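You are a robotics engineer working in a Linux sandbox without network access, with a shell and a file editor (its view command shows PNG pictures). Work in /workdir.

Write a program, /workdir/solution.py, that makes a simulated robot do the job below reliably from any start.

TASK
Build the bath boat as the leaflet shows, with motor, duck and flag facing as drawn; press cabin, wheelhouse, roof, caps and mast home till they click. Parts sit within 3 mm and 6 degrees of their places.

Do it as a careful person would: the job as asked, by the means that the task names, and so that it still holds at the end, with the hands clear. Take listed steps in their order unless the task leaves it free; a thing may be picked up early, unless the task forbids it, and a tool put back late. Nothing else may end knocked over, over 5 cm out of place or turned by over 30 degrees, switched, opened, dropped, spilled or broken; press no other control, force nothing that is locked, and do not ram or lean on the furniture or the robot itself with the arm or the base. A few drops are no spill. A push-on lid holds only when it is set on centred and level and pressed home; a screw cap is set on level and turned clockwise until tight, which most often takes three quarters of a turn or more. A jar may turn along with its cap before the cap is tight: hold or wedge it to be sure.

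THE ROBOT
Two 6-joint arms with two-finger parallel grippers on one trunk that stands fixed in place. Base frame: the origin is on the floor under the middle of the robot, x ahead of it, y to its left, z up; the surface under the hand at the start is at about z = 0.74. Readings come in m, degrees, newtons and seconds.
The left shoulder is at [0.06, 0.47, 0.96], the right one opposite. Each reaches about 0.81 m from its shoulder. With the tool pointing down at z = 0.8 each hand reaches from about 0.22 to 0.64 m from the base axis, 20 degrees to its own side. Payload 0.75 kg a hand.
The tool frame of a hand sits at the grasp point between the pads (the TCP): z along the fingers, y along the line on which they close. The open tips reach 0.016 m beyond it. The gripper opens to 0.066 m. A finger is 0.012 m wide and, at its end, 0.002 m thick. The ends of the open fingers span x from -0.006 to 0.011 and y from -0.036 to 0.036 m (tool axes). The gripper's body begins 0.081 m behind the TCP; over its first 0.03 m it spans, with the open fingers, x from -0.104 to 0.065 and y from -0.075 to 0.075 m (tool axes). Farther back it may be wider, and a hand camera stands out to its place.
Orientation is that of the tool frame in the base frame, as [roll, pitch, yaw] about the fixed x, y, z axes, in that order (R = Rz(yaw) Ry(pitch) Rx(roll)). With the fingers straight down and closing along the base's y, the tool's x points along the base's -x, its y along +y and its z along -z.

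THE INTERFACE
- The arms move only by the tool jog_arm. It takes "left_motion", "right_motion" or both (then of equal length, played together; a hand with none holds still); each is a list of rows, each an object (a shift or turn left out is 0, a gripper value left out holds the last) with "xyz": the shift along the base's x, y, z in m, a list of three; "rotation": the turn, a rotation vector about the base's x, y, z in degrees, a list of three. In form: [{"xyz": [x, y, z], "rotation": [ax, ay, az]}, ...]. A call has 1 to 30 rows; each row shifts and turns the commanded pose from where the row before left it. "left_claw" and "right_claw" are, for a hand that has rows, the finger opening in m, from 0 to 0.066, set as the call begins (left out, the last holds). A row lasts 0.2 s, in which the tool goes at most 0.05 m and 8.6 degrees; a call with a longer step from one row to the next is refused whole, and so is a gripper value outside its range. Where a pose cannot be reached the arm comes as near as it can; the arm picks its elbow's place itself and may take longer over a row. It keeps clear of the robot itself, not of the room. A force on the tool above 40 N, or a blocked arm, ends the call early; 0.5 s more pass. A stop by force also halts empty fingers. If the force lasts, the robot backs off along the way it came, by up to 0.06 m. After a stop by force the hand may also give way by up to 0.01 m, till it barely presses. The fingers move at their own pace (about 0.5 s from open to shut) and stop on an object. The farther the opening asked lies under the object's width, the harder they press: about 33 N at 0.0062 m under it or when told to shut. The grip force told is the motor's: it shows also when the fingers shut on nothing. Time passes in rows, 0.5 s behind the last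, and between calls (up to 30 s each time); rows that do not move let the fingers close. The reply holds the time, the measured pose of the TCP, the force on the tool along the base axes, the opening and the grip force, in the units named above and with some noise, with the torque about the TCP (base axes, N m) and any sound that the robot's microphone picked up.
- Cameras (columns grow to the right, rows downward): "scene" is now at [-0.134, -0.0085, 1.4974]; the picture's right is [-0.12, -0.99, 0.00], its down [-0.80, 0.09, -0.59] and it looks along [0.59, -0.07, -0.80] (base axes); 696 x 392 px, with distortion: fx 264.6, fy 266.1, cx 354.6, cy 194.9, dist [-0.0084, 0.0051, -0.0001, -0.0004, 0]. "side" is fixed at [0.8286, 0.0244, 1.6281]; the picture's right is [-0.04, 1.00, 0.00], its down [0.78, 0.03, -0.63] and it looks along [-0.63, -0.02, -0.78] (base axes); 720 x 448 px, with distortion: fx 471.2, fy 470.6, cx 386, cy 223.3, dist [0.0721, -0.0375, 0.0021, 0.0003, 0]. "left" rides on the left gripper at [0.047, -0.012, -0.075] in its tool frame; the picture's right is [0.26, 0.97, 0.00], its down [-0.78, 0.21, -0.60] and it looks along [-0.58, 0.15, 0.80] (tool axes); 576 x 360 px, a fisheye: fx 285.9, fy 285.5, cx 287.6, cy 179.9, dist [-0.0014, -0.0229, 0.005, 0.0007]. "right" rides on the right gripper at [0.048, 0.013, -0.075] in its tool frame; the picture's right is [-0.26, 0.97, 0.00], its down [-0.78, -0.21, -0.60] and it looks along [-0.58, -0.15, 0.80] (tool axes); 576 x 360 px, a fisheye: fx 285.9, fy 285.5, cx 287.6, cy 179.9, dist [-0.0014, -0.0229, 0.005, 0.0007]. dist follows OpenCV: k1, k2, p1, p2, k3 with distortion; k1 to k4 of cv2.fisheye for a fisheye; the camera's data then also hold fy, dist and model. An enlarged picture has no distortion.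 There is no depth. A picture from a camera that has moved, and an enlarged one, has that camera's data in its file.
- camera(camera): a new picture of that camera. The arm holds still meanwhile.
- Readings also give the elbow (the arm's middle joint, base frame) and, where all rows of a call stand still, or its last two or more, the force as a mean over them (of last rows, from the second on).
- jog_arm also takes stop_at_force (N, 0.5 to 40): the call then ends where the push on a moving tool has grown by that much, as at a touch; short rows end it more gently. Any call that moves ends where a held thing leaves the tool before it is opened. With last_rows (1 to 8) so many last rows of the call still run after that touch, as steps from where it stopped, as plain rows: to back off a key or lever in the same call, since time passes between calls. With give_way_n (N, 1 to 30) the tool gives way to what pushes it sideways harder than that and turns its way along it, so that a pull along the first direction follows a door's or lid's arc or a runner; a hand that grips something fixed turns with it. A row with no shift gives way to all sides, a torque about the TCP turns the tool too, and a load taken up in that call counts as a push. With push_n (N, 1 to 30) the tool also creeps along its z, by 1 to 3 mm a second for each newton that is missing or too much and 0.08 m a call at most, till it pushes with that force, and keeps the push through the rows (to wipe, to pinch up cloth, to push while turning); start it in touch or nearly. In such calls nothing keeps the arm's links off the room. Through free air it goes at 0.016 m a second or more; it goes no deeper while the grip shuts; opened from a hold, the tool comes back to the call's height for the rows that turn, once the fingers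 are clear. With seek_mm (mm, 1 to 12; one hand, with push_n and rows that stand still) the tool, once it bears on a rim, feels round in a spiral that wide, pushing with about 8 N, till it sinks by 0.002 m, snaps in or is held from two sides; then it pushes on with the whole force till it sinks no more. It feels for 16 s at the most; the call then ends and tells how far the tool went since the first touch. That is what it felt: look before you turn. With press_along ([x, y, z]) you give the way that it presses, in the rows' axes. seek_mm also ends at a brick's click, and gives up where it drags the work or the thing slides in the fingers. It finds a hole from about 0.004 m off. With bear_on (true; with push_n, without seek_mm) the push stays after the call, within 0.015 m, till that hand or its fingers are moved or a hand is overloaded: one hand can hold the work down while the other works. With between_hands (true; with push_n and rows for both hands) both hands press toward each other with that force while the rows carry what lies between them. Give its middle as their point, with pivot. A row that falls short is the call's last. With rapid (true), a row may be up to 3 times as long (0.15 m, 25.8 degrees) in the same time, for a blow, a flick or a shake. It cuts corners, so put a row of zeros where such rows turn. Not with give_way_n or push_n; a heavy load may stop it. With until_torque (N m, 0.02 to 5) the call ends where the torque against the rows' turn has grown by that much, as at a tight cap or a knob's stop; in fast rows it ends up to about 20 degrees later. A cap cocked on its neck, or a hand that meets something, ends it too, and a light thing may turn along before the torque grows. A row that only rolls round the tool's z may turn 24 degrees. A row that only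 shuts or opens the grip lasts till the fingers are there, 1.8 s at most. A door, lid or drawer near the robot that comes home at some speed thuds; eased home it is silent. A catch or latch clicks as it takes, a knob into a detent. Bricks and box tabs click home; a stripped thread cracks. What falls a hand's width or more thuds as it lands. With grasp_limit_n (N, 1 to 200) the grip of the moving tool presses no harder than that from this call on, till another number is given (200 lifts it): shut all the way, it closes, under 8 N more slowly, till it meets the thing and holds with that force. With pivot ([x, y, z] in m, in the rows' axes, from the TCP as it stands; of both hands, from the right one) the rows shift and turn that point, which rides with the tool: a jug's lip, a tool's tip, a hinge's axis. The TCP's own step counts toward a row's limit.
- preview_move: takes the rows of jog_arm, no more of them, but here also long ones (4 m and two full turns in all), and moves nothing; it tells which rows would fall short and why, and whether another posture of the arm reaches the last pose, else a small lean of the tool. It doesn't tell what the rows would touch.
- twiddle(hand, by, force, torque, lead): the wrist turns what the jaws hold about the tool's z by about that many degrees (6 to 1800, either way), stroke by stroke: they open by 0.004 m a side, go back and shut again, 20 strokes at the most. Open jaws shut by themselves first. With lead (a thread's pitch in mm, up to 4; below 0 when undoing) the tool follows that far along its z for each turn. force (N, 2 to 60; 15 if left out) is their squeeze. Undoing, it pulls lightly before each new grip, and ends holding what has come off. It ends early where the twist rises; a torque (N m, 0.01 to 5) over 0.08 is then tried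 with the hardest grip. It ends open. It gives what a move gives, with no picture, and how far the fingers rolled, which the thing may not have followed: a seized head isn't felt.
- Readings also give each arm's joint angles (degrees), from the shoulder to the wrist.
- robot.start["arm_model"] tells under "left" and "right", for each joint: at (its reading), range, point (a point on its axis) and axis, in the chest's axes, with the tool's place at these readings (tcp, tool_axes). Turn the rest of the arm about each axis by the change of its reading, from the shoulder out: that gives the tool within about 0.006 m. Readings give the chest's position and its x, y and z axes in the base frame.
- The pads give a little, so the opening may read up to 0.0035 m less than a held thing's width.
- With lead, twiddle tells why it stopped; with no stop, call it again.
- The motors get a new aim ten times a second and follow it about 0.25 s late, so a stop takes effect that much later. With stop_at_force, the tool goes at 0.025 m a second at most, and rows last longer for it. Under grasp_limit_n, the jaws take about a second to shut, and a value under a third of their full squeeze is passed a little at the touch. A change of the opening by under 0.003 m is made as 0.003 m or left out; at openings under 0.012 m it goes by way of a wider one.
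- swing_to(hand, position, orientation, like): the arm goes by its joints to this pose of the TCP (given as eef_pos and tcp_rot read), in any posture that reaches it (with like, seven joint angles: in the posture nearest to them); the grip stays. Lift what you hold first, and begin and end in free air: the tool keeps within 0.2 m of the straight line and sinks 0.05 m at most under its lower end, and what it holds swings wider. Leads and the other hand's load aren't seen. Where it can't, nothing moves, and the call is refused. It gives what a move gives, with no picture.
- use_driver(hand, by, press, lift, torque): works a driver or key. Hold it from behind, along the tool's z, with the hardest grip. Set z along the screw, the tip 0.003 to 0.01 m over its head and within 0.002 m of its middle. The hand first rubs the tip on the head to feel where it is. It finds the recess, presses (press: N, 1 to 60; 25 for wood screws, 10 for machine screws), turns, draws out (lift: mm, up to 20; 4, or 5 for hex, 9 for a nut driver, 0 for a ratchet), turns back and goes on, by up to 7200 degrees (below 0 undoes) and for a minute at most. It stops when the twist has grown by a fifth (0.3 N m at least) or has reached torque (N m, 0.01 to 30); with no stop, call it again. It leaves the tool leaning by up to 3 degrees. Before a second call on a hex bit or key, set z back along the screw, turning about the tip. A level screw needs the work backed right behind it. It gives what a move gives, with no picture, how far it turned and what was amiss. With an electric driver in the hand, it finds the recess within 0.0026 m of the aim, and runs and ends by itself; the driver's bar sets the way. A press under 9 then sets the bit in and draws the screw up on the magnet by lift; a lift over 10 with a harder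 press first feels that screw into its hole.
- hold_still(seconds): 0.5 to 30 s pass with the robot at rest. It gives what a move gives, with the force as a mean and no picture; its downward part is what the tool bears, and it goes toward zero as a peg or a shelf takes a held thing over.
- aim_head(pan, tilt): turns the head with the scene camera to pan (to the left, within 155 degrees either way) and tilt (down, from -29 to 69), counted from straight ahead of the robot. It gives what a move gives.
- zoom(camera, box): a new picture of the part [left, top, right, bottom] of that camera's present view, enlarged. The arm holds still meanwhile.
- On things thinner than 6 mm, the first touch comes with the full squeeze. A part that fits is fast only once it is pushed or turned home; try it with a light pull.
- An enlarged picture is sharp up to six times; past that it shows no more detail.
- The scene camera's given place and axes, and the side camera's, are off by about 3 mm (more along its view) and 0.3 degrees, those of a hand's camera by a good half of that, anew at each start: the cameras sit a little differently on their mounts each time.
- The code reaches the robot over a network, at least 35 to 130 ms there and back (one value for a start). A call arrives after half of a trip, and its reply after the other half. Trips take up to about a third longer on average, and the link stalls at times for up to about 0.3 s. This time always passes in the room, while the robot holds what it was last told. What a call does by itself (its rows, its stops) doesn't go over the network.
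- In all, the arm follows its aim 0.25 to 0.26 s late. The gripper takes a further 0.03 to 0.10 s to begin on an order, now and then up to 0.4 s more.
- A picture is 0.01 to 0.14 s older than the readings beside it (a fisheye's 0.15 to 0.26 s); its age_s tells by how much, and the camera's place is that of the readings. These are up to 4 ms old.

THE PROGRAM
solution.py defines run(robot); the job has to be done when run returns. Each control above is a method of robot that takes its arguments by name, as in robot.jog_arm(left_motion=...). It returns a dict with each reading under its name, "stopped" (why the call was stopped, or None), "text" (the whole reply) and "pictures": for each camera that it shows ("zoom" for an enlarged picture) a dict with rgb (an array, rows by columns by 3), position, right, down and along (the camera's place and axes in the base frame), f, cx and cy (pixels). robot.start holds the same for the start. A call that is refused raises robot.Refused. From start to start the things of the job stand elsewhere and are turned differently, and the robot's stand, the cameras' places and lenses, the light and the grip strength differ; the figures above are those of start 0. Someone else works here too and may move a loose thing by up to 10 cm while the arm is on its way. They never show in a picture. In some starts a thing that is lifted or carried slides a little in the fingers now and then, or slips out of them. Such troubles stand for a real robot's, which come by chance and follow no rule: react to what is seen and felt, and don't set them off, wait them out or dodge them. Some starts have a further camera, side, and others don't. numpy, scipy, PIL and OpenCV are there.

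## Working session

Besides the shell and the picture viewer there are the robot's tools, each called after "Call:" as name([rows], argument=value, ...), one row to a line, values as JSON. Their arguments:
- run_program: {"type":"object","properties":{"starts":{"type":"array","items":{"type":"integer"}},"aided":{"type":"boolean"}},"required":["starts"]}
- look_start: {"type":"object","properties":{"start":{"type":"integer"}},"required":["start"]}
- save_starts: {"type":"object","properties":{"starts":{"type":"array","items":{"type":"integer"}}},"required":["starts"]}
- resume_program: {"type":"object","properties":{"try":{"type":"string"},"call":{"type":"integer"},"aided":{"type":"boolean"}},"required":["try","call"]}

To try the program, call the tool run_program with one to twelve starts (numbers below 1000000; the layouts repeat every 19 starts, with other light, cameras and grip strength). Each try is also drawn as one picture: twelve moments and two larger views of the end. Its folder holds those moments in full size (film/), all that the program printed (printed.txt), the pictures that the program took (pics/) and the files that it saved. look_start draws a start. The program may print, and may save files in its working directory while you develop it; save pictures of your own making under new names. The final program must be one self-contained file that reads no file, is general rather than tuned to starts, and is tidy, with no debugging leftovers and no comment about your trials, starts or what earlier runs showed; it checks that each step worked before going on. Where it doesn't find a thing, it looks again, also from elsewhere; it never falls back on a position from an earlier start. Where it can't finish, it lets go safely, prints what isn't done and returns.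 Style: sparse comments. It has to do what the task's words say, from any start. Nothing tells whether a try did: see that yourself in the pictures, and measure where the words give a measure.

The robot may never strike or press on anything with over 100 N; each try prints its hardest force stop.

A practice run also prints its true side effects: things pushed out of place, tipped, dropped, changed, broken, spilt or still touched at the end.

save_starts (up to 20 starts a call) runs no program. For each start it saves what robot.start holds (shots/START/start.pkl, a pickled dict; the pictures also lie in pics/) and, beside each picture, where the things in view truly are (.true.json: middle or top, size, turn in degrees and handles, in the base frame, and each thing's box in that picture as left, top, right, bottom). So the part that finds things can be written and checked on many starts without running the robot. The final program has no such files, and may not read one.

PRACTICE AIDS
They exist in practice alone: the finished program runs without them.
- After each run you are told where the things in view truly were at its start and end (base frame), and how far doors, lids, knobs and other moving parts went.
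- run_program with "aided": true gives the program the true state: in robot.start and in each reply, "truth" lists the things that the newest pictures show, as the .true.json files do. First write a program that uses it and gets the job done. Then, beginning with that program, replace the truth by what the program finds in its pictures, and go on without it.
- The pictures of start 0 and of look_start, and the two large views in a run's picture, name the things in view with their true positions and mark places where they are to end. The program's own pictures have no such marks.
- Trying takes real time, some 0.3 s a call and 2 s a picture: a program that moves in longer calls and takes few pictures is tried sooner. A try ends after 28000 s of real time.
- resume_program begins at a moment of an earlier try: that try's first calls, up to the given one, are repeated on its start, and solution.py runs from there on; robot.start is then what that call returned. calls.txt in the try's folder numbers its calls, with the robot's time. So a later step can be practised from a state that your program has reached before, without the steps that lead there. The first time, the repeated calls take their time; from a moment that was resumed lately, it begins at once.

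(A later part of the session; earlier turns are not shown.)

```bash
cd /workdir; cat src/f_find.py src/k_kin.py src/l_belief.py
```

```text
# ---------------------------------------------------------------- finding things

TABLE = 0.74
BOARD_TOP = TABLE + 0.008
FLAT = [kind.shape for kind in (*BOARDS, TRAY)]


def doubts(shift, rise, tilt, turn):
    return np.diag(np.square([shift * MM, shift * MM, rise * MM, tilt * DEG, tilt * DEG, turn * DEG]))


def region(x0, x1, y0, y1):
    return lambda P: (P[..., 0] > x0) & (P[..., 0] < x1) & (P[..., 1] > y0) & (P[..., 1] < y1)


def ground(P, bodies, grown=0.0):
    """The height of the table, or of a board on it, under these points."""
    z = np.full(P.shape[:-1], TABLE)
    for shape, T in bodies:
        if shape in FLAT:
            z[np.all(np.abs(apply(inv(T), P)[..., :2]) < shape.high[:2] + grown, -1)] = BOARD_TOP
    return z


def grounded(view, shape, T, others):
    """The pose slid along its line of sight until it touches what is under it."""
    sight = middle(shape, T) - view.T[:3, 3]
    for _ in range(2):
        P = apply(T, shape.convex)
        T = shifted(T, sight * (ground(P, others, -0.003) - P[:, 2]).max() / min(sight[2], -0.2 * norm(sight)))
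    return T


def likely_places(view, kind, others, allowed, count):
    """Spots on the table where there is much of the kind's paint and edges that nothing known explains."""
    pixel = view.project(view.on_plane(view.size / 2, TABLE))[1] / view.f
    size = np.cbrt(np.prod(kind.shape.high - kind.shape.low) * max(1.0, kind.shape.radius / 0.05))
    small = view.reduced(np.clip(size / pixel / 14, 1, 8))
    grid = np.dstack(np.meshgrid(*(np.arange(n) for n in small.size)))
    places = small.on_plane(grid, TABLE + 0.015)
    covered, lined = np.zeros((2, *grid.shape[:2]), np.uint8)
    for shape, T in others:
        uv = small.project(apply(T, shape.points))[0].clip(-5000, 5000).round().astype(np.int32)
        cv2.polylines(lined, list(uv[shape.quads]), True, 1, 6)
        for quad in uv[shape.quads] if shape not in FLAT[:2] else ():
            cv2.fillConvexPoly(covered, quad, 1)
    free = allowed(places) & (cv2.dilate(covered, np.ones((3, 3))) == 0)
    width = size / pixel * small.f / view.f
    paint = np.maximum(colour_odds()[kind.paint][small.bins()], 0) * free
    interest = cv2.GaussianBlur(paint, (0, 0), width * 0.35)
    if kind.shape.radius < 0.1:
        interest *= cv2.GaussianBlur(np.abs(small.grain()) ** 4 * (free & (lined == 0)), (0, 0), width * 0.35)
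    peaks = np.flatnonzero((interest == cv2.dilate(interest, np.ones((int(width * 0.7) | 1,) * 2))) & (interest > 0.01))
    return places.reshape(-1, 3)[peaks[np.argsort(-interest.ravel()[peaks])[:count]]]


def lying_poses(kind, place, others):
    shape = kind.shape
    round_it = level(circle(0.025, n=16), 0)
    slope = ground(place + round_it, others) @ np.cross(round_it, EZ)
    leans = [rot(unit(slope) * a * DEG) for a in (0, 15, 30)[:3 if norm(slope) > 1e-6 and shape.radius < 0.03 else 1]]
    for down in kind.rests:
        upright = abs(down[2]) > 0.99
        yaws = np.arange(0, 359 / (kind.folds if upright else 1), 6 if shape.radius > 0.1 else 15)
        for yaw, lean in itertools.product(yaws if kind.grips else range(-12, 13, 3), leans if upright else leans[:1]):
            R = lean @ rz(yaw * DEG) @ align(down, -EZ)
            height = -((shape.convex - shape.middle) @ R[2]).min()
            yield pose([*place[:2], TABLE + 0.004 + height] - R @ shape.middle, R)


def best_twin(view, kind, fit, doubt, others, margin=0.0):
    """The fit, or that of a pose that looks nearly the same if the picture clearly prefers it."""
    rivals = [Fit(view, [(kind.shape, fit.T @ turn)], doubt, others, 6) for turn in kind.twins]
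    return max([fit, *rivals], key=lambda f: f.edges + 0.6 * f.paint + margin * (f is fit))


def fit_near(view, kind, place, others):
    """The best fit of a kind, lying in any way, round a place."""
    shape = kind.shape
    radius = shape.radius * view.f / view.project(place)[1]
    hiding = [(s, T) for s, T in others if s is STAND or s in FINGERS.values()
              or (s not in FLAT and norm(middle(s, T) - place) < s.radius + 1.5 * shape.radius + 0.02)]
    if shape in FLAT:
        hiding.append((TABLE_TOP, np.eye(4)))
    small = view.reduced(radius / (45 if shape.radius > 0.1 else 32 if shape.radius > 0.04 else 20))
    guesses = sorted((best_shift(small, [(shape, T)], hiding, 19) for T in lying_poses(kind, place, others)), key=lambda g: -g[0])
    doubt = doubts(20, 6, 0.6, 15) if shape.radius > 0.1 else doubts(20, 2, 15, 15)

    def fitted(T, reach, count):
        return Fit(view, [(shape, grounded(view, shape, T, others))], doubt, hiding, reach, count=count)

    fit = max((fitted(bodies[0][1], 3 * view.f / small.f + 3, 200) for _, bodies in guesses[:6]), key=lambda f: f.score)
    return best_twin(view, kind, fitted(fit.T, 8, 300), doubt, hiding) if fit.edges > 0.25 else fit


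def find(view, kind, others, allowed, count=10):
    """The best fit of a kind among the allowed places, or None where nothing looks like it."""
    best = None
    for place in likely_places(view, kind, others, allowed, count):
        fit = fit_near(view, kind, place, others)
        if best is None or fit.score > best.score:
            best = fit
        if best.edges > 0.5 and best.score > 0.7:
            break
    return best


# ---------------------------------------------------------------- the arms' geometry

class Kinematics:
    """Closed-form model of one arm: waist, shoulder, elbow and a three-axis wrist."""

    def __init__(self, model, chest):
        used = [0, 1, 3, 4, 5, 6]
        points = np.array(model["point"])[used]
        self.shoulder = points[1] + np.round(chest, 3)
        side = float(np.sign(model["axis"][0][2]))
        self.signs = np.array([side, 1, 1, side, 1, side])
        limits = np.radians(np.array(model["range"])[used]) * self.signs[:, None]
        self.low, self.high = limits.min(1), limits.max(1)
        upper = points[2] - points[1]
        self.upper = norm(upper)
        out = rz(side * model["at"][0] * DEG) @ EX
        self.crook = math.atan2(upper @ out, upper[2]) - model["at"][1] * DEG
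        self.fore = norm(points[4] - points[2])
        self.hand = norm(np.array(model["tcp"]) - points[4])

    def chain(self, q):
        R0 = rz(q[0])
        R2 = R0 @ ry(q[1] + q[2])
        R3 = R2 @ rz(q[3])
        R = R3 @ ry(q[4]) @ rz(q[5])
        elbow = self.shoulder + self.upper * (R0 @ ry(q[1] + self.crook))[:, 2]
        wrist = elbow + self.fore * R2[:, 2]
        axes = np.array([EZ, R0[:, 1], R0[:, 1], R2[:, 2], R3[:, 1], R[:, 2]])
        points = np.array([self.shoulder, self.shoulder, elbow, wrist, wrist, wrist])
        return pose(wrist + self.hand * R[:, 2], R), axes, points

    def forward(self, q):
        return self.chain(q)[0]

    def jacobian(self, q):
        T, axes, points = self.chain(q)
        return np.vstack([np.cross(axes, T[:3, 3] - points).T, axes.T])

    def solve(self, T):
        """Joint angles for any number of tool poses; out of reach, the elbow is straight."""
        x, y, z = np.moveaxis(T[..., :3, 3] - self.hand * T[..., :3, 2] - self.shoulder, -1, 0)
        c = np.clip((x * x + y * y + z * z - self.upper ** 2 - self.fore ** 2) / (2 * self.upper * self.fore), -1, 1)
        waist, bend = np.arctan2(y, x), np.arccos(c)
        lean = np.arctan2(np.hypot(x, y), z) - np.arctan2(self.fore * np.sin(bend), self.upper + self.fore * c)
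        cw, sw, cp, sp = np.cos(waist), np.sin(waist), np.cos(lean + bend), np.sin(lean + bend)
        forearm = np.stack([cw * cp, sw * cp, -sp, -sw, cw, 0 * c, cw * sp, sw * sp, cp], -1)
        W = forearm.reshape(*c.shape, 3, 3) @ T[..., :3, :3]
        way = np.where(W[..., 0, 2] < -0.3 * np.abs(W[..., 1, 2]), -1, 1)
        return np.stack([waist, lean - self.crook, bend + self.crook, np.arctan2(way * W[..., 1, 2], way * W[..., 0, 2]),
                         way * np.arccos(W[..., 2, 2].clip(-1, 1)), np.arctan2(way * W[..., 2, 1], -way * W[..., 2, 0])], -1)

    def nearest(self, T, near):
        q = self.solve(T)
        other = q + [0, 0, 0, math.pi, -2 * q[4], math.pi]
        return min((near + wrap(v - near) for v in (q, other)), key=lambda v: norm(v - near))


# ---------------------------------------------------------------- what is believed to be where

def lever(p):
    """Takes a motion (shift of the origin, turn) to the same motion told at the point p."""
    M = np.eye(6)
    M[:3, 3:] = -skew(p)
    return M


class Belief:
    """A Kalman filter over the errors of all frames: the arms' joints, the cameras and the things."""

    def __init__(self):
        self.frames, self.P = [], np.zeros((0, 0))

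    def add(self, frame, doubt):
        self.frames.append(frame)
        self.P = block_diag(self.P, doubt)
        return slice(len(self.P) - 6, len(self.P))

    def shift(self, x):
        for frame in self.frames:
            frame.correct(x[frame.slot])

    def observe(self, H, residual, spread):
        gain = self.P @ H.T @ np.linalg.inv(H @ self.P @ H.T + np.diag(np.square(spread)))
        self.shift(gain @ residual)
        self.narrow(gain @ H @ self.P)

    def absorb(self, H, doubt, fit, final=True):
        gain = self.P @ H.T @ np.linalg.inv(doubt)
        self.shift(gain @ fit.change)
        if final:
            self.narrow(gain @ (doubt - np.linalg.inv(fit.information + np.linalg.inv(doubt))) @ gain.T)

    def narrow(self, gained):
        self.P -= (gained + gained.T) / 2


class Frame:
    """A pose within its parent, whose error is a shift of its pivot and a turn about that, in the parent's axes."""

    def __init__(self, belief, local, doubt, parent=None, pivot=(0, 0, 0)):
        self.belief, self.local, self.parent, self.pivot = belief, local, parent, np.array(pivot, float)
        self.slot = belief.add(self, doubt)

    @property
    def T(self):
        return self.parent.T @ self.local if self.parent else self.local

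    def own_jacobian(self):
        R = self.parent.T[:3, :3] if self.parent else np.eye(3)
        return lever(-apply(self.T, self.pivot)) @ block_diag(R, R)

    def jacobian(self):
        J = self.parent.jacobian() if self.parent else np.zeros((6, len(self.belief.P)))
        J[:, self.slot] = self.own_jacobian()
        return J

    def correct(self, error):
        p = apply(self.local, self.pivot)
        self.local = pose(p + error[:3], rot(error[3:])) @ pose(-p) @ self.local

    def relative_to(self, other):
        return lever(apply(self.T, self.pivot)) @ (self.jacobian() - (other.jacobian() if other else 0))

    def loosen(self, doubt):
        self.belief.P[self.slot, self.slot] += doubt

    def reset(self, T, doubt, parent=None):
        self.parent, self.local = parent, inv(parent.T) @ T if parent else T
        P = self.belief.P
        P[self.slot], P[:, self.slot] = 0, 0
        self.loosen(doubt)

    def hand_over(self, parent):
        T, J = self.T, self.jacobian() - (parent.jacobian() if parent else 0)
        self.parent, self.local = parent, inv(parent.T) @ T if parent else T
        A = np.eye(len(self.belief.P))
        A[self.slot] = np.linalg.solve(self.own_jacobian(), J)
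        self.belief.P = A @ self.belief.P @ A.T


class Tool(Frame):
    """A hand's true pose: the joint readings plus an offset each, on a base that stands a little off."""

    def __init__(self, belief, kin):
        self.kin, self.q, self.offsets = kin, np.zeros(6), np.zeros(6)
        base = Frame(belief, np.eye(4), doubts(2, 2, 0.5, 1), pivot=kin.shoulder)
        super().__init__(belief, np.eye(4), np.diag(np.square(np.array([1, 1.2, 1.5, 2.5, 2.5, 2.5]) * DEG)), base)

    def read(self, q):
        self.loosen(np.eye(6) * (0.035 * DEG) ** 2 * norm(q - self.q) / (30 * DEG))
        self.q = q
        self.local = self.kin.forward(q + self.offsets)

    def own_jacobian(self):
        _, axes, points = self.kin.chain(self.q + self.offsets)
        axes, points = axes @ self.parent.T[:3, :3].T, apply(self.parent.T, points)
        return np.vstack([np.cross(points, axes).T, axes.T])

    def correct(self, error):
        self.offsets = self.offsets + error
        self.local = self.kin.forward(self.q + self.offsets)

    def at(self, q):
        return self.parent.T @ self.kin.forward(q + self.offsets)

    def joints_for(self, T):
        return self.kin.solve(inv(self.parent.T) @ T) - self.offsets


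class Thing(Frame):
    def __init__(self, belief, kind):
        super().__init__(belief, np.eye(4), np.eye(6), pivot=kind.shape.middle)
        self.kind, self.shape, self.name = kind, kind.shape, kind.name
        self.known = self.rested = self.built = False

    @property
    def body(self):
        return self.shape, self.T

    @property
    def middle(self):
        return middle(self.shape, self.T)
```

```bash
cd /workdir; cat src/m_plan.py; cat plan1.py
```

```text
# ---------------------------------------------------------------- planning

PINCH = 3.8 * MM
EXTRA_MOVE = 2.5


@functools.lru_cache(None)
def surface(shape, spacing):
    """Points all over a shape, about so many mm apart."""
    points = []
    for a, b, c, d in shape.points[shape.quads]:
        u, v = (np.linspace(0, 1, int(max(norm(p), norm(q)) / (spacing * MM)) + 2)[:, None]
                for p, q in ((b - a, c - d), (d - a, c - b)))
        points.append(((a + u * (b - a)) + v[:, None] * ((d + u * (c - d)) - (a + u * (b - a)))).reshape(-1, 3))
    points = np.vstack(points)
    return points[np.unique(np.round(points / (0.8 * spacing * MM)), axis=0, return_index=True)[1]]


def finger_points(spacing, z0, z1):
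    P = surface(FINGERS[1], spacing)
    P = P[(P[:, 2] > z0 * MM) & (P[:, 2] < z1 * MM)]
    return np.vstack([P, P * [1, -1, 1]]), np.repeat([EY, -EY], len(P), 0)


def placed(T, P, shifts=0):
    """Points of the tool's frame for many tool poses."""
    return (P + shifts) @ T[:, :3, :3].transpose(0, 2, 1) + T[:, None, :3, 3]


TIPS, SHANKS = finger_points(3, -6, 17), finger_points(7, -82, -6)


def housing_points(side):
    return np.vstack([surface(shape, 16) for shape in (*HOUSING, LENS[side])])


class Relief:
    """The height of everything that stands on the table, on a millimetre grid."""
    CORNER = np.array([0.0, -0.8])

    def __init__(self, bodies):
        self.bodies, self.maps = bodies, {0: np.full((1600, 850), TABLE, np.float32)}
        quads = np.vstack([apply(T, s.points)[s.quads[s.normals @ T[2, :3] > -0.05]] for s, T in bodies])
        corners = np.round((quads[..., :2] - self.CORNER) / MM * 16).astype(np.int32)
        tops = quads[..., 2].max(1)
        for i in np.argsort(tops):
            cv2.fillConvexPoly(self.maps[0], corners[i], tops[i], shift=4)

    def grown(self, mm):
        if mm not in self.maps:
            side = 2 * int(0.7 * mm) + 1
            disc = cv2.getStructuringElement(cv2.MORPH_CROSS, (2 * mm + 2 - side,) * 2)
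            self.maps[mm] = cv2.dilate(cv2.dilate(self.maps[0], np.ones((side, side))), disc)
        return self.maps[mm]

    def cells(self, P):
        x, y = ((P[..., k] - self.CORNER[k]) / MM + 0.5 for k in (0, 1))
        return y.astype(int).clip(0, 1599) * 850 + x.astype(int).clip(0, 849)

    def clearance(self, P, *margins):
        """How high each set of points stays over the relief when that is grown sideways by each margin."""
        cells = self.cells(P)
        return [(P[..., 2] - self.grown(mm).take(cells)).min(-1) for mm in margins]

    def flat_round(self):
        """For each cell, how far level ground reaches on all sides."""
        height = self.maps[0]
        flat = (self.grown(1) - height < 0.002) & (height < BOARD_TOP + 0.002)
        return cv2.distanceTransform(flat.astype(np.uint8), cv2.DIST_L2, 3) * MM


class Grasps:
    """All the ways to pinch a kind of part in which the hand stays clear of it: tool poses in the part's frame."""

    def __init__(self, kind):
        rows = []
        for grip, flip, a, depth in itertools.product(kind.grips, (1, -1), range(0, 360, 10), (12.5, 9.5)):
            y = flip * grip.axis
            z = rot(grip.axis * a * DEG) @ (-EZ if abs(y[2]) < 0.5 else -unit(grip.point))
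            R = np.c_[np.cross(y, z), y, z]
            rows.append((pose(grip.point - R @ [PINCH, 0, depth * MM], R), grip.width, grip.builds,
                         grip.cost + 0.25 * (depth > 11), depth * MM))
        T, width, builds, cost, depth = (np.array(column) for column in zip(*rows))
        play = np.minimum(0.005, (0.066 - width) / 2)
        ok = np.array([self.clear(kind, *row) for row in zip(T, width, play)])
        self.T, self.width, self.builds, self.cost, self.depth, self.play = (
            column[ok] for column in (T, width, builds, cost, depth, play))

    @staticmethod
    def clear(kind, T, width, play):
        x, y, z = apply(inv(T), surface(kind.shape, 2.5)).T / MM
        near = (z < 17) & (np.abs(y) > width / MM / 2 + 0.4)
        x0, x1, inner, outer = (np.interp(z[near], FINGER[:, 0], FINGER[:, k]) for k in range(1, 5))
        out = np.abs(y[near]) - width / MM / 2
        touches = (x[near] > x0 - 1) & (x[near] < x1 + 1) & (out > inner + 0.4 + 1.6 * (kind is HULL))
        return z.min() > -60 and not np.any(touches & (out < outer + play / MM + 1))


grasps_of = functools.lru_cache(None)(Grasps)


def beyond(value, start, scale):
    return np.maximum((value - start) / scale, 0) ** 2


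def posture_cost(tool, T):
    q, kin = tool.joints_for(T), tool.kin
    bend = q[:, 2] - kin.crook + min(0, tool.offsets[2])
    pitch = np.minimum(np.abs(q[:, 4]), np.abs(q[:, 4] + tool.offsets[4]))
    ok = np.all((q > kin.low + 7 * DEG) & (q < kin.high - 7 * DEG), 1) & (np.abs(q[:, 0]) < 120 * DEG)
    ok &= (bend > 22 * DEG) & (pitch > 4 * DEG)
    cost = (0.8 * beyond(bend, 45 * DEG, -23 * DEG) + 0.6 * beyond(pitch, 30 * DEG, -15 * DEG) + 0.5 * (q[:, 4] < 0)
            + 0.3 * beyond(np.abs(q[:, 3]), 0, 90 * DEG) + 0.2 * beyond(np.abs(q[:, 5]), 90 * DEG, 90 * DEG))
    return np.where(ok, cost, np.inf)


def room_cost(relief, side, T, width, play):
    """Infinite where the hand would touch something, else the more the tighter it is."""
    wide = (width / 2 + play)[:, None, None]
    tips = np.concatenate([placed(T, TIPS[0], TIPS[1] * w) for w in (wide, width[:, None, None] / 2)], 1)
    tips = relief.clearance(tips, 2, 4, 9)
    shanks = relief.clearance(placed(T, SHANKS[0], SHANKS[1] * wide), 4, 7, 13)
    housing = relief.clearance(placed(T, housing_points(side)), 10, 15, 24)
    tight = [(a < least) | (b < 2 * least) | (c < over) for a, b, c, least, over in
             zip(tips, shanks, housing, (0.0008, 0.001, 0.002), (0.005, 0.009, 0.016))]
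    return np.where(tight[0], np.inf, 1.5 * tight[1] + 0.3 * tight[2])


def grasp_costs(arm, grasps, poses, relief, lift=0.03, seated=False, wanted=True):
    """What it costs an arm to hold a part at each of these poses with each grasp."""
    poses = np.array(poses)
    lean = np.arccos(-(poses[:, 2, :3] @ grasps.T[:, :3, 2].T).clip(-1, 1))
    slope = np.arcsin(np.abs(poses[:, 2, :3] @ grasps.T[:, :3, 1].T).clip(0, 1))
    i, j = np.nonzero((lean < 62 * DEG) & (slope < 28 * DEG) & wanted & (grasps.builds | (not seated)))
    T = poses[i] @ grasps.T[j]
    cost = np.maximum(posture_cost(arm.tool, T), posture_cost(arm.tool, pose(lift * EZ) @ T))
    cost += (5 if seated else 1) * beyond(lean[i, j], 0, 45 * DEG) + beyond(slope[i, j], 0, 20 * DEG) + grasps.cost[j]
    open_ones = np.flatnonzero(np.isfinite(cost))
    for k in np.array_split(open_ones, len(open_ones) // 300 + 1):
        cost[k] += room_cost(relief, arm.side, T[k], grasps.width[j[k]], grasps.play[j[k]])
    table = np.full(lean.shape, np.inf)
    table[i, j] = cost
    return table


class Move:
    def __init__(self, arm, grasps, index, goal, final, cost):
        self.arm, self.goal, self.final, self.cost = arm, goal, final, cost
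        self.grasp, self.width = grasps.T[index], grasps.width[index]
        self.opening = self.width + 2 * grasps.play[index]
        self.pinch = np.array([PINCH, 0, grasps.depth[index]])


def plan(arms, kind, start, goals, relief, stops=(), entry=0.0, seated=False, goal_costs=0.0):
    """The first move on the cheapest way from the start to one of the goals, maybe by way of stops, or None."""
    grasps = grasps_of(kind)
    n = len(grasps.T)

    def costs(poses, wanted=True, **more):
        wanted = np.broadcast_to(wanted, n * len(arms)).reshape(-1, n)
        return np.hstack([grasp_costs(arm, grasps, poses, relief, wanted=w, **more) for arm, w in zip(arms, wanted)])

    first = costs([start])[0]
    if np.isinf(first).all():
        return None
    last = costs(goals, True if len(stops) else np.isfinite(first), lift=entry + 0.02, seated=seated)
    tables, places = [last + np.reshape(goal_costs, (-1, 1))], [goals]
    if len(stops):
        between = costs(stops)
        for _ in range(2):
            tables.append(between + (between + tables[-1].min(0)).min(1)[:, None] + EXTRA_MOVE)
            places.append(stops)
    totals = [table + first for table in tables]
    k = int(np.argmin([total.min() for total in totals]))
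    i, j = np.unravel_index(totals[k].argmin(), totals[k].shape)
    return Move(arms[j // n], grasps, j % n, places[k][i], k == 0, totals[k][i, j]) if totals[k][i, j] < np.inf else None


def levelled(kind, down):
    """The nearest direction that points down when a part lies flat."""
    ways = [EZ, -EZ] + ([unit(down * [1, 1, 0])] if kind.rolls else [EX, -EX, EY, -EY])
    return max(ways, key=lambda way: way @ down)


def resting(shape, down, yaw, spot):
    R = rz(yaw) @ align(down, -EZ)
    return pose([*(spot - R @ shape.middle)[:2], spot[2] - (shape.convex @ R[2]).min()], R)


def free_spots(arms, relief, inside, radius, count=4):
    """Level, open places on the table for setting a part down, some for each arm."""
    P = np.dstack(np.meshgrid(np.arange(0.24, 0.6, 0.01), np.arange(-0.6, 0.6, 0.01), [0.0])).reshape(-1, 3)
    P = P[inside(P)]
    cells = relief.cells(P)
    P[:, 2] = relief.maps[0].take(cells)
    low = relief.maps[0] < BOARD_TOP + 0.003
    room = cv2.distanceTransform(low.astype(np.uint8), cv2.DIST_L2, 3).take(cells) * MM
    level_enough = relief.flat_round().take(cells) > radius + 0.008
    spots = []
    for arm in arms:
        reach = np.linalg.norm((P - arm.kin.shoulder)[:, :2], axis=1)
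        cost = beyond(room - radius, 0.07, -0.035) + beyond(reach, 0.42, 0.08) + beyond(reach, 0.34, -0.08)
        cost[~level_enough | (reach > 0.62)] = np.inf
        for _ in range(count):
            if np.isfinite(cost).any():
                spots.append(P[cost.argmin()])
                cost[np.linalg.norm(P - spots[-1], axis=1) < 0.06] = np.inf
    return spots


def on_hull(seat):
    mate = next((s for s in STEPS if s.kind is seat.mate), None)
    return on_hull(mate) @ seat.local if mate else seat.local


def berths(arms, hull, parts, relief, inside):
    """Poses of the hull on the bare table, with what it costs to build there, best first."""
    grid = itertools.product(np.arange(0.27, 0.46, 0.015), np.arange(-0.12, 0.121, 0.015), range(0, 360, 15))
    poses = np.array([hull] + [pose([x, y, TABLE], rz(a * DEG)) for x, y, a in grid])
    outline = surface(HULL.shape, 8)
    outline = placed(poses, outline[outline[:, 2] < 0.014] * [1, 1, 0] + 0.004 * EZ)
    near, fair, wide = (c > 0 for c in relief.clearance(outline, 8, 20, 35))
    cost = np.where(near & inside(outline).all(1), 1.5 * ~fair + 0.7 * ~wide, np.inf)
    cost[0] = min(cost[0], 2.2)
    for seat in STEPS:
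        part = next(T for kind, T in parts if kind is seat.kind)
        shoulder = min((arm.kin.shoulder for arm in arms), key=lambda p: norm(p - part[:3, 3]))
        wrist = (poses @ on_hull(seat))[:, :3, 3] + (seat.entry + 0.03 + arms[0].kin.hand) * EZ
        cost += beyond(np.linalg.norm(wrist - shoulder, axis=1), 0.545, 0.04) + beyond(wrist[:, 0], 0.29, -0.05)
    cost[1:] += EXTRA_MOVE
    best = np.argsort(cost)[:60]
    best = best[np.isfinite(cost[best])]
    return poses[best], cost[best], best == 0
from dev import *
class FA:
    def __init__(s,h,st,B):
        s.name=h;s.side=1 if h=='left' else -1;s.kin=Kinematics(st['arm_model'][h],st['chest position']);s.tool=Tool(B,s.kin)
NK={k.name:k for k in KINDS.values()};NK.update({'leaflet':LEAFLET,'cable tray':TRAY})
def snap(kind,T,bodies):
    down=-T[2,:3];best=min([d for d in np.vstack([np.eye(3),-np.eye(3)])]+([unit(down*[1,1,0])] if kind.rolls else []),key=lambda d:angle(d,down))
    if angle(best,down)<10*DEG and kind not in(MAST,): T=T@about(kind.shape.middle/MM,align(best,down))
    P=apply(T,kind.shape.convex);return shifted(T,EZ*(ground(P,bodies,-.003)-P[:,2]).max())
def load(s):
    res=pickle.load(open(f'/tmp/d{s}.pkl','rb'))
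    things=[[BOARDS[k-1] if k in(1,2) else NK[r[0]],r[1]] for k,r in enumerate(res)]
    for t in things:
        t[1]=snap(t[0],t[1],[(k.shape,T) for k,T in things[1:3]+things[4:6]] if t[0].grips else [])
    return things
WHY=[]
def why(arms,kind,T0,R,tag):
    G=grasps_of(kind);T=T0@G.T;ok=(T[:,2,2]<-np.cos(62*DEG))&(np.abs(T[:,2,1])<np.sin(28*DEG))
    T,w,pl=T[ok],G.width[ok],G.play[ok];txt=''
    wide=(w/2+pl)[:,None,None]
    a=R.clearance(np.concatenate([placed(T,TIPS[0],TIPS[1]*x) for x in(wide,w[:,None,None]/2)],1),2)[0]>.0008
    b=R.clearance(placed(T,SHANKS[0],SHANKS[1]*wide),4)[0]>.001
    c=R.clearance(placed(T,housing_points(1)),10)[0]>.002
    p=[np.isfinite(posture_cost(arm.tool,T)) for arm in arms]
    txt=f'n{len(T)} t{a.sum()} s{b.sum()} h{c.sum()} all{(a&b&c).sum()} ik{[int(x.sum()) for x in p]} {[int((x&a&b&c).sum()) for x in p]}'
    H=Relief(R.bodies+[(kind.shape,T0)]).maps[0];m=middle(kind.shape,T0);x,y=((m[:2]-R.CORNER)/MM).astype(int)
    im=cv2.applyColorMap(np.clip((H[max(0,y-200):y+200,max(0,x-200):x+200]-TABLE)*3000,0,255).astype(np.uint8),cv2.COLORMAP_TURBO)[...,::-1]
    im=cv2.resize(np.ascontiguousarray(im.transpose(1,0,2)[::-1,::-1]),(400,400))
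    im=label(im,f'{tag} {np.round(m[:2],2)}');cv2.putText(im,txt,(3,390),0,0.42,(255,255,255),1);WHY.append(im);Image.fromarray(im).save(f'/tmp/why_{tag.replace(" ","_")}.png')
if __name__=='__main__':
  st=pickle.load(open('shots/0/start.pkl','rb'));B=Belief();arms=[FA(h,st,B) for h in('left','right')]
  t0=time.time()
  for k in NK.values():
    if k.grips: grasps_of(k)
  0 and print([(k.name,len(grasps_of(k).T)) for k in NK.values() if k.grips],round(time.time()-t0,1))
  for s in map(int,sys.argv[1:]):
    things=load(s);t0=time.time()
    corners=np.vstack([apply(T,k.shape.convex)[:,:2] for k,T in things[1:3]]);D=Delaunay(corners)
    inside=lambda P:D.find_simplex(P[...,:2])>=0
    rel=lambda t:Relief([(STAND,np.eye(4))]+[(k.shape,T) for k,T in (u for u in things if u is not t)])
    hull=things[0];R=rel(hull)
    P,c,stay=berths(arms,hull[1],things,R,inside)
    out=[]
    if stay[0]: out.append(f'stay {c[0]:.1f}')
    else:
        m=plan(arms,HULL,hull[1],P[~stay],R,goal_costs=c[~stay])
        if m is None: out.append('HULL FAILS');why(arms,HULL,hull[1],R,f'{s} hull')
        else: out.append(f'{m.arm.name[0]} {np.round(m.goal[:2,3],3)} {heading(m.goal)/DEG:.0f} c{m.cost:.1f}/{c[0]:.1f}');hull[1]=m.goal
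    built=[]
    for seat in STEPS:
        goal=hull[1]@on_hull(seat);kind=seat.kind
        t=[u for u in things if u[0] is kind and not any(u is b for b in built)][0];R=rel(t);txt=kind.name[:6]
        for _ in range(4):
            goals=[goal@F for F in kind.fits]
            m=plan(arms,kind,t[1],goals,R,entry=seat.entry,seated=True)
            if m is None or m.cost>EXTRA_MOVE+.5:
                downs=[] if kind is MAST else [kind.rests[0]];now=levelled(kind,-t[1][2,:3])
                if abs(now[2])<.5: downs.append(now)
                stops=[resting(kind.shape,d,a*DEG,p) for p in free_spots(arms,R,inside,min(kind.shape.radius,.05)) for a in range(0,360,30) for d in downs]
                if kind is MAST: stops+=[goal@pose(R=rz(a*DEG)) for a in range(15,360,15)]
                m=plan(arms,kind,t[1],goals,R,stops,seat.entry,True)
            if m is None: txt+=' FAILS';why(arms,kind,t[1],R,f'{s} {kind.name}');break
            txt+=f' {m.arm.name[0]}{m.cost:.1f}({angle((t[1]@m.grasp)[:3,2],-EZ)/DEG:.0f},{angle((m.goal@m.grasp)[:3,2],-EZ)/DEG:.0f})';t[1]=m.goal
            if m.final: break
        t[1]=goal;built.append(t);out.append(txt)
    print(s,f'{time.time()-t0:.0f}s',' | '.join(o for i,o in enumerate(out) if i==0 or 'FAIL' in o or float(o.split('(')[0].split()[-1][1:])>8),flush=True)
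```

```bash
cd /workdir; cat dev.py ds.py det1.py; cat exp/survey.py exp/ctl.py exp/rig.py; ls runs | head -50; ls shots
```

```text
import os,sys,pickle,time,json,glob
from PIL import Image
for _f in sorted(glob.glob('/workdir/src/*.py')): exec(compile(open(_f).read(),_f,'exec'))
from mont import mont
np.set_printoptions(precision=2,suppress=True,linewidth=200)
def overlay(view,outs,size=420,pad=12,box=None,cols=((0,255,255),(255,0,255),(0,255,0),(255,255,0)),r=6):
    uvs=[view.project(o.P)[0] if hasattr(o,'P') else o for o in outs]
    al=np.vstack(uvs)
    if len(al)==0: al=np.array([[0,0],view.size])
    lo,hi=(al.min(0)-pad,al.max(0)+pad) if box is None else (np.array(box[:2]),np.array(box[2:]))
    c=(lo+hi)/2;a=(hi-lo).max()/2;s=size/(2*a)
    im=cv2.warpAffine(view.rgb,np.array([[s,0,-s*(c[0]-a)],[0,s,-s*(c[1]-a)]]),(size,size),flags=cv2.INTER_CUBIC)
    for k,uv in enumerate(uvs):
        for p in (uv-(c-a))*s:
            cv2.circle(im,(int(p[0]*16),int(p[1]*16)),r,cols[k%len(cols)],-1,cv2.LINE_AA,4)
    return im
def label(im,t):
    im=np.ascontiguousarray(im)
    cv2.putText(im,t,(3,13),0,0.45,(0,0,0),3);cv2.putText(im,t,(3,13),0,0.45,(255,255,255),1);return im
KINDS={'toy boat hull':HULL,'clockwork motor':MOTOR,'ballast weight':BALLAST,'paddle wheel':WHEEL,'boat cabin':CABIN,'upper deck':DECK,'duck captain':DUCK,'wheelhouse':WHEELHOUSE,'wheelhouse roof':ROOF,'boat funnel':FUNNEL,'funnel cap':CAP,'toy life ring':RING,'flag mast':MAST,'boat parts board':BOARDS[0],'boat trim board':BOARDS[1]}
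import pickle,glob
def pics(pat='runs/004_*'):
    out=[]
    for d in sorted(glob.glob('/workdir/'+pat)):
        for e in pickle.load(open(d+'/log.pkl','rb')):
            if e[0]=='pic': out.append(dict(run=d.split('/')[-1],cam=e[1],t=e[2],p=e[3],r=e[4],r2=e[5]))
    return out
import numpy as np,cv2
def boxof(p):
    tr=p['r2']['truth']
    if isinstance(tr,dict): tr=tr.get('things',tr)
    c=[t for t in tr if t['name']==p['t']['name']]
    if not c: return None
    t=min(c,key=lambda t:np.linalg.norm(np.array(t['centre'])-p['t']['centre']))
    return t
def crop(p,size=300,m=0.62):
    t=boxof(p)
    if t is None: return None
    b=t.get('box') or list(t['boxes'].values())[0]
    cx,cy=(b[0]+b[2])/2,(b[1]+b[3])/2; a=max(b[2]-b[0],b[3]-b[1])*m
    s=size/(2*a)
    return cv2.warpAffine(p['p']['rgb'],np.array([[s,0,-s*(cx-a)],[0,s,-s*(cy-a)]]),(size,size),flags=cv2.INTER_CUBIC)
def crop(p,size=300,m=0.62):
    q=p['p'];t=p['t']
    v=np.array([q['right'],q['down'],q['along']])@(np.array(t['centre'])-q['position'])
    cx=q['cx']+q['f']*v[0]/v[2];cy=q['cy']+q['f']*v[1]/v[2]
    a=q['f']*(max(t['size'])*0.7+0.012)/v[2]
    s=size/(2*a)
    return cv2.warpAffine(q['rgb'],np.array([[s,0,-s*(cx-a)],[0,s,-s*(cy-a)]]),(size,size),flags=cv2.INTER_CUBIC)
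from scipy.spatial.transform import Rotation as _R
def readpose(r,h):
    T=np.eye(4);T[:3,3]=r[h+'_eef_pos'];T[:3,:3]=_R.from_euler('xyz',r[h+'_tcp_rot'],degrees=True).as_matrix();return T
from dev import *
from ds import pics
from truthlib import truth
def mosaic(s):
    P=[p['p'] for p in pics(f'runs/00[78]_start{s}') if p['t']=='tile']
    return View(stitched(P)) if P else None
if __name__=='__main__':
  for s in map(int,sys.argv[1:]):
    v=mosaic(s)
    if v is None: continue
    tr=truth(s);others=[(STAND,np.eye(4))];ims=[];res=[];t00=time.time()
    print(s)
    for k,kind in enumerate((HULL,*BOARDS,LEAFLET,TRAY,TRAY,DECK,WHEEL,CABIN,ROOF,MOTOR,CAP,CAP,RING,DUCK,MAST,WHEELHOUSE,FUNNEL,FUNNEL,BALLAST)):
        t0=time.time()
        C=[np.array(t['centre']) for t in tr if KINDS[t['name']] is kind] or [np.zeros(3)]
        if k==0: allowed=region(.17,.56,-.62,.62)
        if k==1: allowed=region(.17,.5,.1,.55)
        if k==2: allowed=region(.17,.5,-.55,-.1)
        if k==3: c=(others[-1][1][:3,3]+others[-2][1][:3,3])/2;allowed=region(c[0]-.14,c[0]+.21,c[1]-.53,c[1]+.53)
        if k in(3,4,5):
            fits=[fit_near(v,kind,c+[[.3,0,0],[.29,.4,0],[.29,-.4,0]][k-3],others)]
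            if fits[0].edges<.3 or 0 and norm((middle(kind.shape,fits[0].T)-c-[[.3,0,0],[.29,.4,0],[.29,-.4,0]][k-3])[:2])>.02: print('  ',kind.name,np.round(middle(kind.shape,fits[0].T)-c,3),round(heading(fits[0].T)/DEG,1),round(fits[0].edges,2))
        else:
            fits=[]
            for p in likely_places(v,kind,others,allowed,8):
                fits.append(fit_near(v,kind,p,others))
                if k>5 and any(norm(middle(*o)-middle(kind.shape,fits[-1].T))<.012 for o in others[7:]): fits[-1].edges=0;fits[-1].paint=-4
                if fits[-1].score>.7 and fits[-1].edges>.5 or k<3: break
        f=max(fits,key=lambda f:f.score)
        d=lambda f:min(norm((middle(kind.shape,f.T)-c)[:2]) for c in C)*1000
        tilt=angle(f.T[:3,2],EZ)/DEG;tt=[t for t in tr if KINDS[t['name']] is kind]
        if k>5:
            tt=min(tt,key=lambda t:norm(t['centre']-f.T[:3,3]))['tilt']
            if kind is WHEEL: tilt=abs(90-tilt);tt=min(abs(tt),abs(180-tt))
            if kind in(BALLAST,FUNNEL,RING): tilt=min(tilt,180-tilt);tt=min(tt,180-tt)
            if abs(tilt-tt)>10 and kind is not WHEEL: print('  TILT',kind.name,round(tilt),tt)
        if (d(f)>14 or f.score<.55) and k>5 or f.edges<.3 and k<3: print(f'  {kind.name:12}{time.time()-t0:.1f}s',' | '.join(f'{"*" if g is f else ""}{g.edges:.2f} {g.paint:.1f} d{d(g):.0f}' for g in fits[:5]))
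        others.append((kind.shape,f.T));ims.append(label(overlay(v,[f.outline],200,r=1),f'{kind.name} {f.score:.2f}'));res.append((kind.name,f.T,f.edges,f.paint))
    mont(ims,f'/tmp/d{s}.png',10); pickle.dump(res,open(f'/tmp/d{s}.pkl','wb'))
def run(robot):
    g=Rig(robot)
    try: main(g,robot)
    finally: g.save()
def main(g,robot):
    down=np.diag([-1.,1,-1])
    park={'left':pose([0.25,0.46,1.08],down),'right':pose([0.25,-0.46,1.08],down)}
    for h in park:
        g.line(h,shifted(g.cmd[h],[0,0,max(0,1.05-g.cmd[h][2,3])])); g.joint(h,park[h])
    robot.aim_head(pan=0,tilt=52)
    p=g.shot('scene',None,'whole')
    try: g.shot('side',None,'side')
    except Exception as e: pass
    C=np.array([p['right'],p['down'],p['along']])
    def box(pts):
        v=(np.array(pts)-p['position'])@C.T;uv=v[:,:2]/v[:,2:]*p['f']+[p['cx'],p['cy']]
        return uv.min(0),uv.max(0)
    H,W=p['rgb'].shape[:2];w,h=W//6,H//6
    lo,hi=box([[x,y,z] for x in(0.18,0.72) for y in(-.62,.62) for z in(.74,.8)])
    for y in np.linspace(lo[1],hi[1]-h,int(np.ceil((hi[1]-lo[1]-h)/(h-3)))+1):
        for x in np.linspace(max(0,lo[0]),min(W,hi[0])-w,int(np.ceil((min(W,hi[0])-max(0,lo[0])-w)/(w-3)))+1):
            g.shot('scene',[int(x),int(y),int(x)+w,int(y)+h],'tile')
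    lo,hi=box([[x,y,z] for x in(0.6,0.75) for y in(-.25,.25) for z in(.74,1.02)])
    g.shot('scene',[int(lo[0]),int(max(0,lo[1])),int(hi[0]),int(hi[1])],'leaflet')
    for h in park: g.shot(h,[108,0,468,360],'fingers')


class Ctl:
    def __init__(s,g,h):
        s.g,s.h,s.K=g,h,g.kin[h]
        s.sag=np.zeros(6);s.slack=np.array([.3,.4,.5,.5,.5,.5])*DEG
        s.last=np.zeros(6);s.edge=np.zeros(6)
    def step(s,T,tol=np.array([.015,.02,.025,.06,.06,.1])*DEG,rows=1,pad=0,**k):
        g,h,K=s.g,s.h,s.K
        q=g.q(h);want=K.inverse(T,q);order=K.inverse(g.cmd[h],q)
        way=np.sign(want-q)*(np.abs(want-q)>tol)
        new=np.where(way!=0,want+s.sag+way*s.slack,q+s.sag+np.clip(order-q-s.sag,-.6*s.slack,.6*s.slack))
        first=np.where(way!=0,q+s.sag+way*s.slack,new)
        n=max(rows,int(np.ceil(max(norm(gap(K.forward(first),K.forward(new))[:3])/0.025,np.abs(new-first).max()/(4*DEG)))))
        g.play(h,[K.forward(first+(new-first)*(i+1)/n) for i in range(n)]+[K.forward(new)]*pad,**k)
        q1=g.q(h);lag=new-q1
        went=(q1-q)*way>np.minimum(0.6*np.abs(want-q),0.04*DEG)
        turned=went&(s.last==-way)
        s.slack=np.where(turned,np.clip(0.4*s.slack+0.6*way*(lag-s.edge)/2,0.05*DEG,1.5*DEG),s.slack)
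        s.sag=np.where(went,lag-way*s.slack,s.sag+way*(np.abs(want-q)+0.05*DEG))
        s.last=np.where(went,way,s.last);s.edge=np.where(went,lag,s.edge)
        e=gap(g.read(h),T)
        g.log.append(('ctl',h,q,want,q1,lag,way,s.sag.copy(),s.slack.copy(),e,g.r['time_s']))
        return e
def tiles(g):
    p=g.robot.camera(camera='scene')['pictures']['scene']
    g.log.append(('pic','scene','whole',p,{},{}))
    C=np.array([p['right'],p['down'],p['along']])
    pts=np.array([[x,y,z] for x in(0.2,0.68) for y in(-.62,.62) for z in(.74,.8)])
    v=(pts-p['position'])@C.T;uv=v[:,:2]/v[:,2:]*p['f']+[p['cx'],p['cy']]
    lo,hi=uv.min(0),uv.max(0)
    for y in np.arange(lo[1],hi[1],62):
        for x in np.arange(max(0,lo[0]),hi[0],113):
            x=min(x,696-116)
            g.shot('scene',[int(x),int(y),int(x)+116,int(y)+65],'tile')
def run(robot):
    g=Rig(robot)
    try: main(g,robot)
    finally: g.save()
def main(g,robot):
    things=robot.start['truth']
    if isinstance(things,dict): things=things['things']
    down=np.diag([-1.,1,-1])
    park={'left':pose([0.25,0.5,1.08],down),'right':pose([0.25,-0.5,1.08],down)}
    for h in park:
        g.line(h,shifted(g.cmd[h],[0,0,max(0,1.05-g.cmd[h][2,3])])); g.joint(h,park[h])
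    robot.aim_head(pan=0,tilt=52)
    tiles(g)
    hull=[t for t in things if 'hull' in t['name']][0]
    c=np.array(hull['centre'])
    rng=np.random.default_rng(int(c[0]*1000))
    for h,sg in(('left',1),('right',-1)):
        K=g.kin[h];C=Ctl(g,h)
        for rep in range(3):
            for _ in range(500):
                R=rz(rng.uniform(-3,3))@rot(np.r_[rng.normal(0,0.25,2),0])@down
                T=pose(c+R@[0.045,0,-0.09]+[0,0,0.03],R)
                if all(K.inverse(X,margin=.1) is not None and K.stretch(X)<0.585 for X in(T,shifted(T,[0,0,-.04]))) and (T[:3,3]-0.2*R[:,2])[0]<0.45: break
            else: continue
            g.joint(h,shifted(T,[0,0,0.03]))
            C.last[:]=0
            for i in range(6): C.step(T)
            g.shot(h,[108,0,468,360],hull)
            g.r=robot.hold_still(seconds=4);g.log.append(('hold',h,gap(g.read(h),T)))
            for k in range(5):
                T=moved(T,np.r_[rng.normal(0,.001,3),rng.normal(0,.5*DEG,3)])
                for i in range(3): C.step(T)
                g.shot(h,[108,0,468,360],hull)
            for k in range(8):
                T=shifted(T,[0,0,-0.004]);C.step(T)
                if k%2: g.shot(h,[108,0,468,360],hull)
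            g.line(h,shifted(g.cmd[h],[0,0,0.08]))
        T=pose([0.33,sg*0.2,0.95],rz(-sg*1.2)@down)
        g.joint(h,T)
        for w in(0.066,0.045,0.022,0.0):
            g.play(h,[T,T],**{h+'_claw':w})
            g.shot(h,[108,0,468,360],('fingers',w))
        g.play(h,[T,T],**{h+'_claw':0.04})
        for R in(rz(-sg*90*DEG)@ry(90*DEG),rz(-sg*90*DEG)@ry(90*DEG)@rz(90*DEG),down,rz(90*DEG)@down):
            T=pose([0.35,sg*0.1,1.0],R)
            if K.inverse(T) is None: continue
            g.joint(h,T)
            for cam in('scene','side'):
                p=robot.camera(camera=cam)['pictures'][cam]
                v=np.array([p['right'],p['down'],p['along']])@(T[:3,3]-0.09*R[:,2]-p['position'])
                u=p['cx']+p['f']*v[0]/v[2]; w=p['cy']+p['f']*v[1]/v[2];a=p['f']*0.24/v[2]
                H,W=p['rgb'].shape[:2]
                g.shot(cam,[int(max(0,u-a)),int(max(0,w-a*.6)),int(min(W,u+a)),int(min(H,w+a*.6))],('body',h))
        g.joint(h,park[h])

import pickle, time
from PIL import Image
class Rig:
    def __init__(s,robot):
        s.robot=robot; s.r=robot.start
        s.kin={h:Kinematics(s.r['arm_model'][h],s.r['chest position']) for h in('left','right')}
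        s.cmd={h:s.read(h) for h in s.kin}
        s.log=[]; s.n=0
    def read(s,h):
        return pose(s.r[h+'_eef_pos'],Rotation.from_euler('xyz',s.r[h+'_tcp_rot'],degrees=True).as_matrix())
    def q(s,h):
        return s.kin[h].inverse(s.read(h),np.radians(np.delete(s.r[h+'_joint angles'],2))*s.kin[h].signs)
    def play(s,h,poses,**k):
        for i in range(0,len(poses),30):
            rows=[]
            for T in poses[i:i+30]:
                d=gap(s.cmd[h],T); s.cmd[h]=T
                rows.append({'xyz':d[:3].tolist(),'rotation':np.degrees(d[3:]).tolist()})
            s.r=s.robot.jog_arm(**{h+'_motion':rows},**k)
            s.log.append(('jog',h,s.cmd[h],rows,k,{a:b for a,b in s.r.items() if a!='pictures'}))
            if s.r['stopped']: print('stopped',s.r['stopped']); s.cmd[h]=s.read(h); return False
        return True
    def line(s,h,T,step=0.04,**k):
        A=s.cmd[h]; d=gap(A,T); n=int(max(1,np.ceil(norm(d[:3])/step),np.ceil(norm(d[3:])/(8*DEG))))
        return s.play(h,[moved(A,d*(i+1)/n) for i in range(n)],**k)
    def joint(s,h,T,**k):
        K=s.kin[h]; q0=K.inverse(s.cmd[h],s.q(h)); q1=K.inverse(T)
        n=1
        while 1:
            P=[s.cmd[h]]+[K.forward(q0+(q1-q0)*(i+1)/n) for i in range(n)]
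            G=[gap(a,b) for a,b in zip(P,P[1:])]
            if max(max(norm(g[:3])/0.047,norm(g[3:])/(8.3*DEG)) for g in G)<1: break
            n+=1
        return s.play(h,P[1:],**k)
    def shot(s,cam,box=None,tag=None,h=None):
        r=s.robot.zoom(camera=cam,box=box) if box is not None else s.robot.camera(camera=cam)
        p=r['pictures']['zoom' if box is not None else cam]
        s.log.append(('pic',cam,tag,p,{a:b for a,b in s.r.items() if a!='pictures'},{a:b for a,b in r.items() if a!='pictures'}))
        return p
    def save(s): pickle.dump(s.log,open('log.pkl','wb'))
002_start0
003_start0
003_start1
003_start2
003_start3
004_start0
004_start15
004_start7
004_start9
005_start1
005_start4
006_start1
007_start0
007_start1
007_start2
007_start3
007_start4
007_start5
007_start6
007_start7
007_start8
007_start9
008_start10
008_start11
008_start12
008_start13
008_start14
008_start15
008_start16
008_start17
008_start18
0
1
10
11
12
13
14
15
16
17
18
2
3
4
5
6
7
8
9
```

```bash
cd /workdir; cat runs/006_start1/calls.txt | head -30; ls runs/006_start1 runs/006_start1/film | head -40; cat truthlib.py; cat mont.py
```

```text
1 0.8 s jog_arm
2 3.8 s jog_arm
3 4.7 s jog_arm
4 7.7 s jog_arm
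5 11.6 s jog_arm
6 13.0 s jog_arm
7 14.0 s jog_arm
8 14.8 s jog_arm
9 15.7 s jog_arm
10 16.5 s jog_arm
11 17.3 s jog_arm
12 18.1 s jog_arm
13 19.0 s jog_arm
14 19.8 s jog_arm
15 20.7 s jog_arm
16 21.5 s jog_arm
17 22.3 s jog_arm
18 23.2 s jog_arm
19 24.0 s jog_arm
20 24.8 s jog_arm
21 25.7 s jog_arm
22 26.6 s jog_arm
23 27.4 s jog_arm
24 28.2 s jog_arm
25 29.1 s jog_arm
26 29.9 s jog_arm
27 30.8 s jog_arm
28 31.6 s jog_arm
29 32.5 s jog_arm
30 33.3 s jog_arm
runs/006_start1:
calls.txt
film
film.png
log.pkl
pics
printed.txt
solution.py

runs/006_start1/film:
00_0s.png
01_18s.png
02_33s.png
03_43s.png
04_59s.png
05_76s.png
06_92s.png
07_108s.png
08_127s.png
09_142s.png
10_167s.png
11_191s.png
import json,glob
def truth(s):
    rows=[];seen=set()
    for f in sorted(glob.glob(f'/workdir/shots/{s}/pics/*.true.json')):
        for t in json.load(open(f))['things']:
            k=(t['name'],tuple(t['centre']))
            if k in seen: continue
            seen.add(k); rows.append(t)
    return rows
import sys
from PIL import Image
def mont(files,out,cols=2,scale=1.0):
    ims=[Image.open(f).convert('RGB') if isinstance(f,str) else Image.fromarray(f) for f in files]
    ims=[i.resize((int(i.width*scale),int(i.height*scale)),Image.LANCZOS) if scale!=1 else i for i in ims]
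    w=max(i.width for i in ims);h=max(i.height for i in ims)
    rows=(len(ims)+cols-1)//cols
    M=Image.new('RGB',(w*cols,h*rows))
    for k,i in enumerate(ims): M.paste(i,((k%cols)*w,(k//cols)*h))
    M.save(out)
if __name__=='__main__':
    mont(sys.argv[4:],sys.argv[1],int(sys.argv[2]),float(sys.argv[3]))
```

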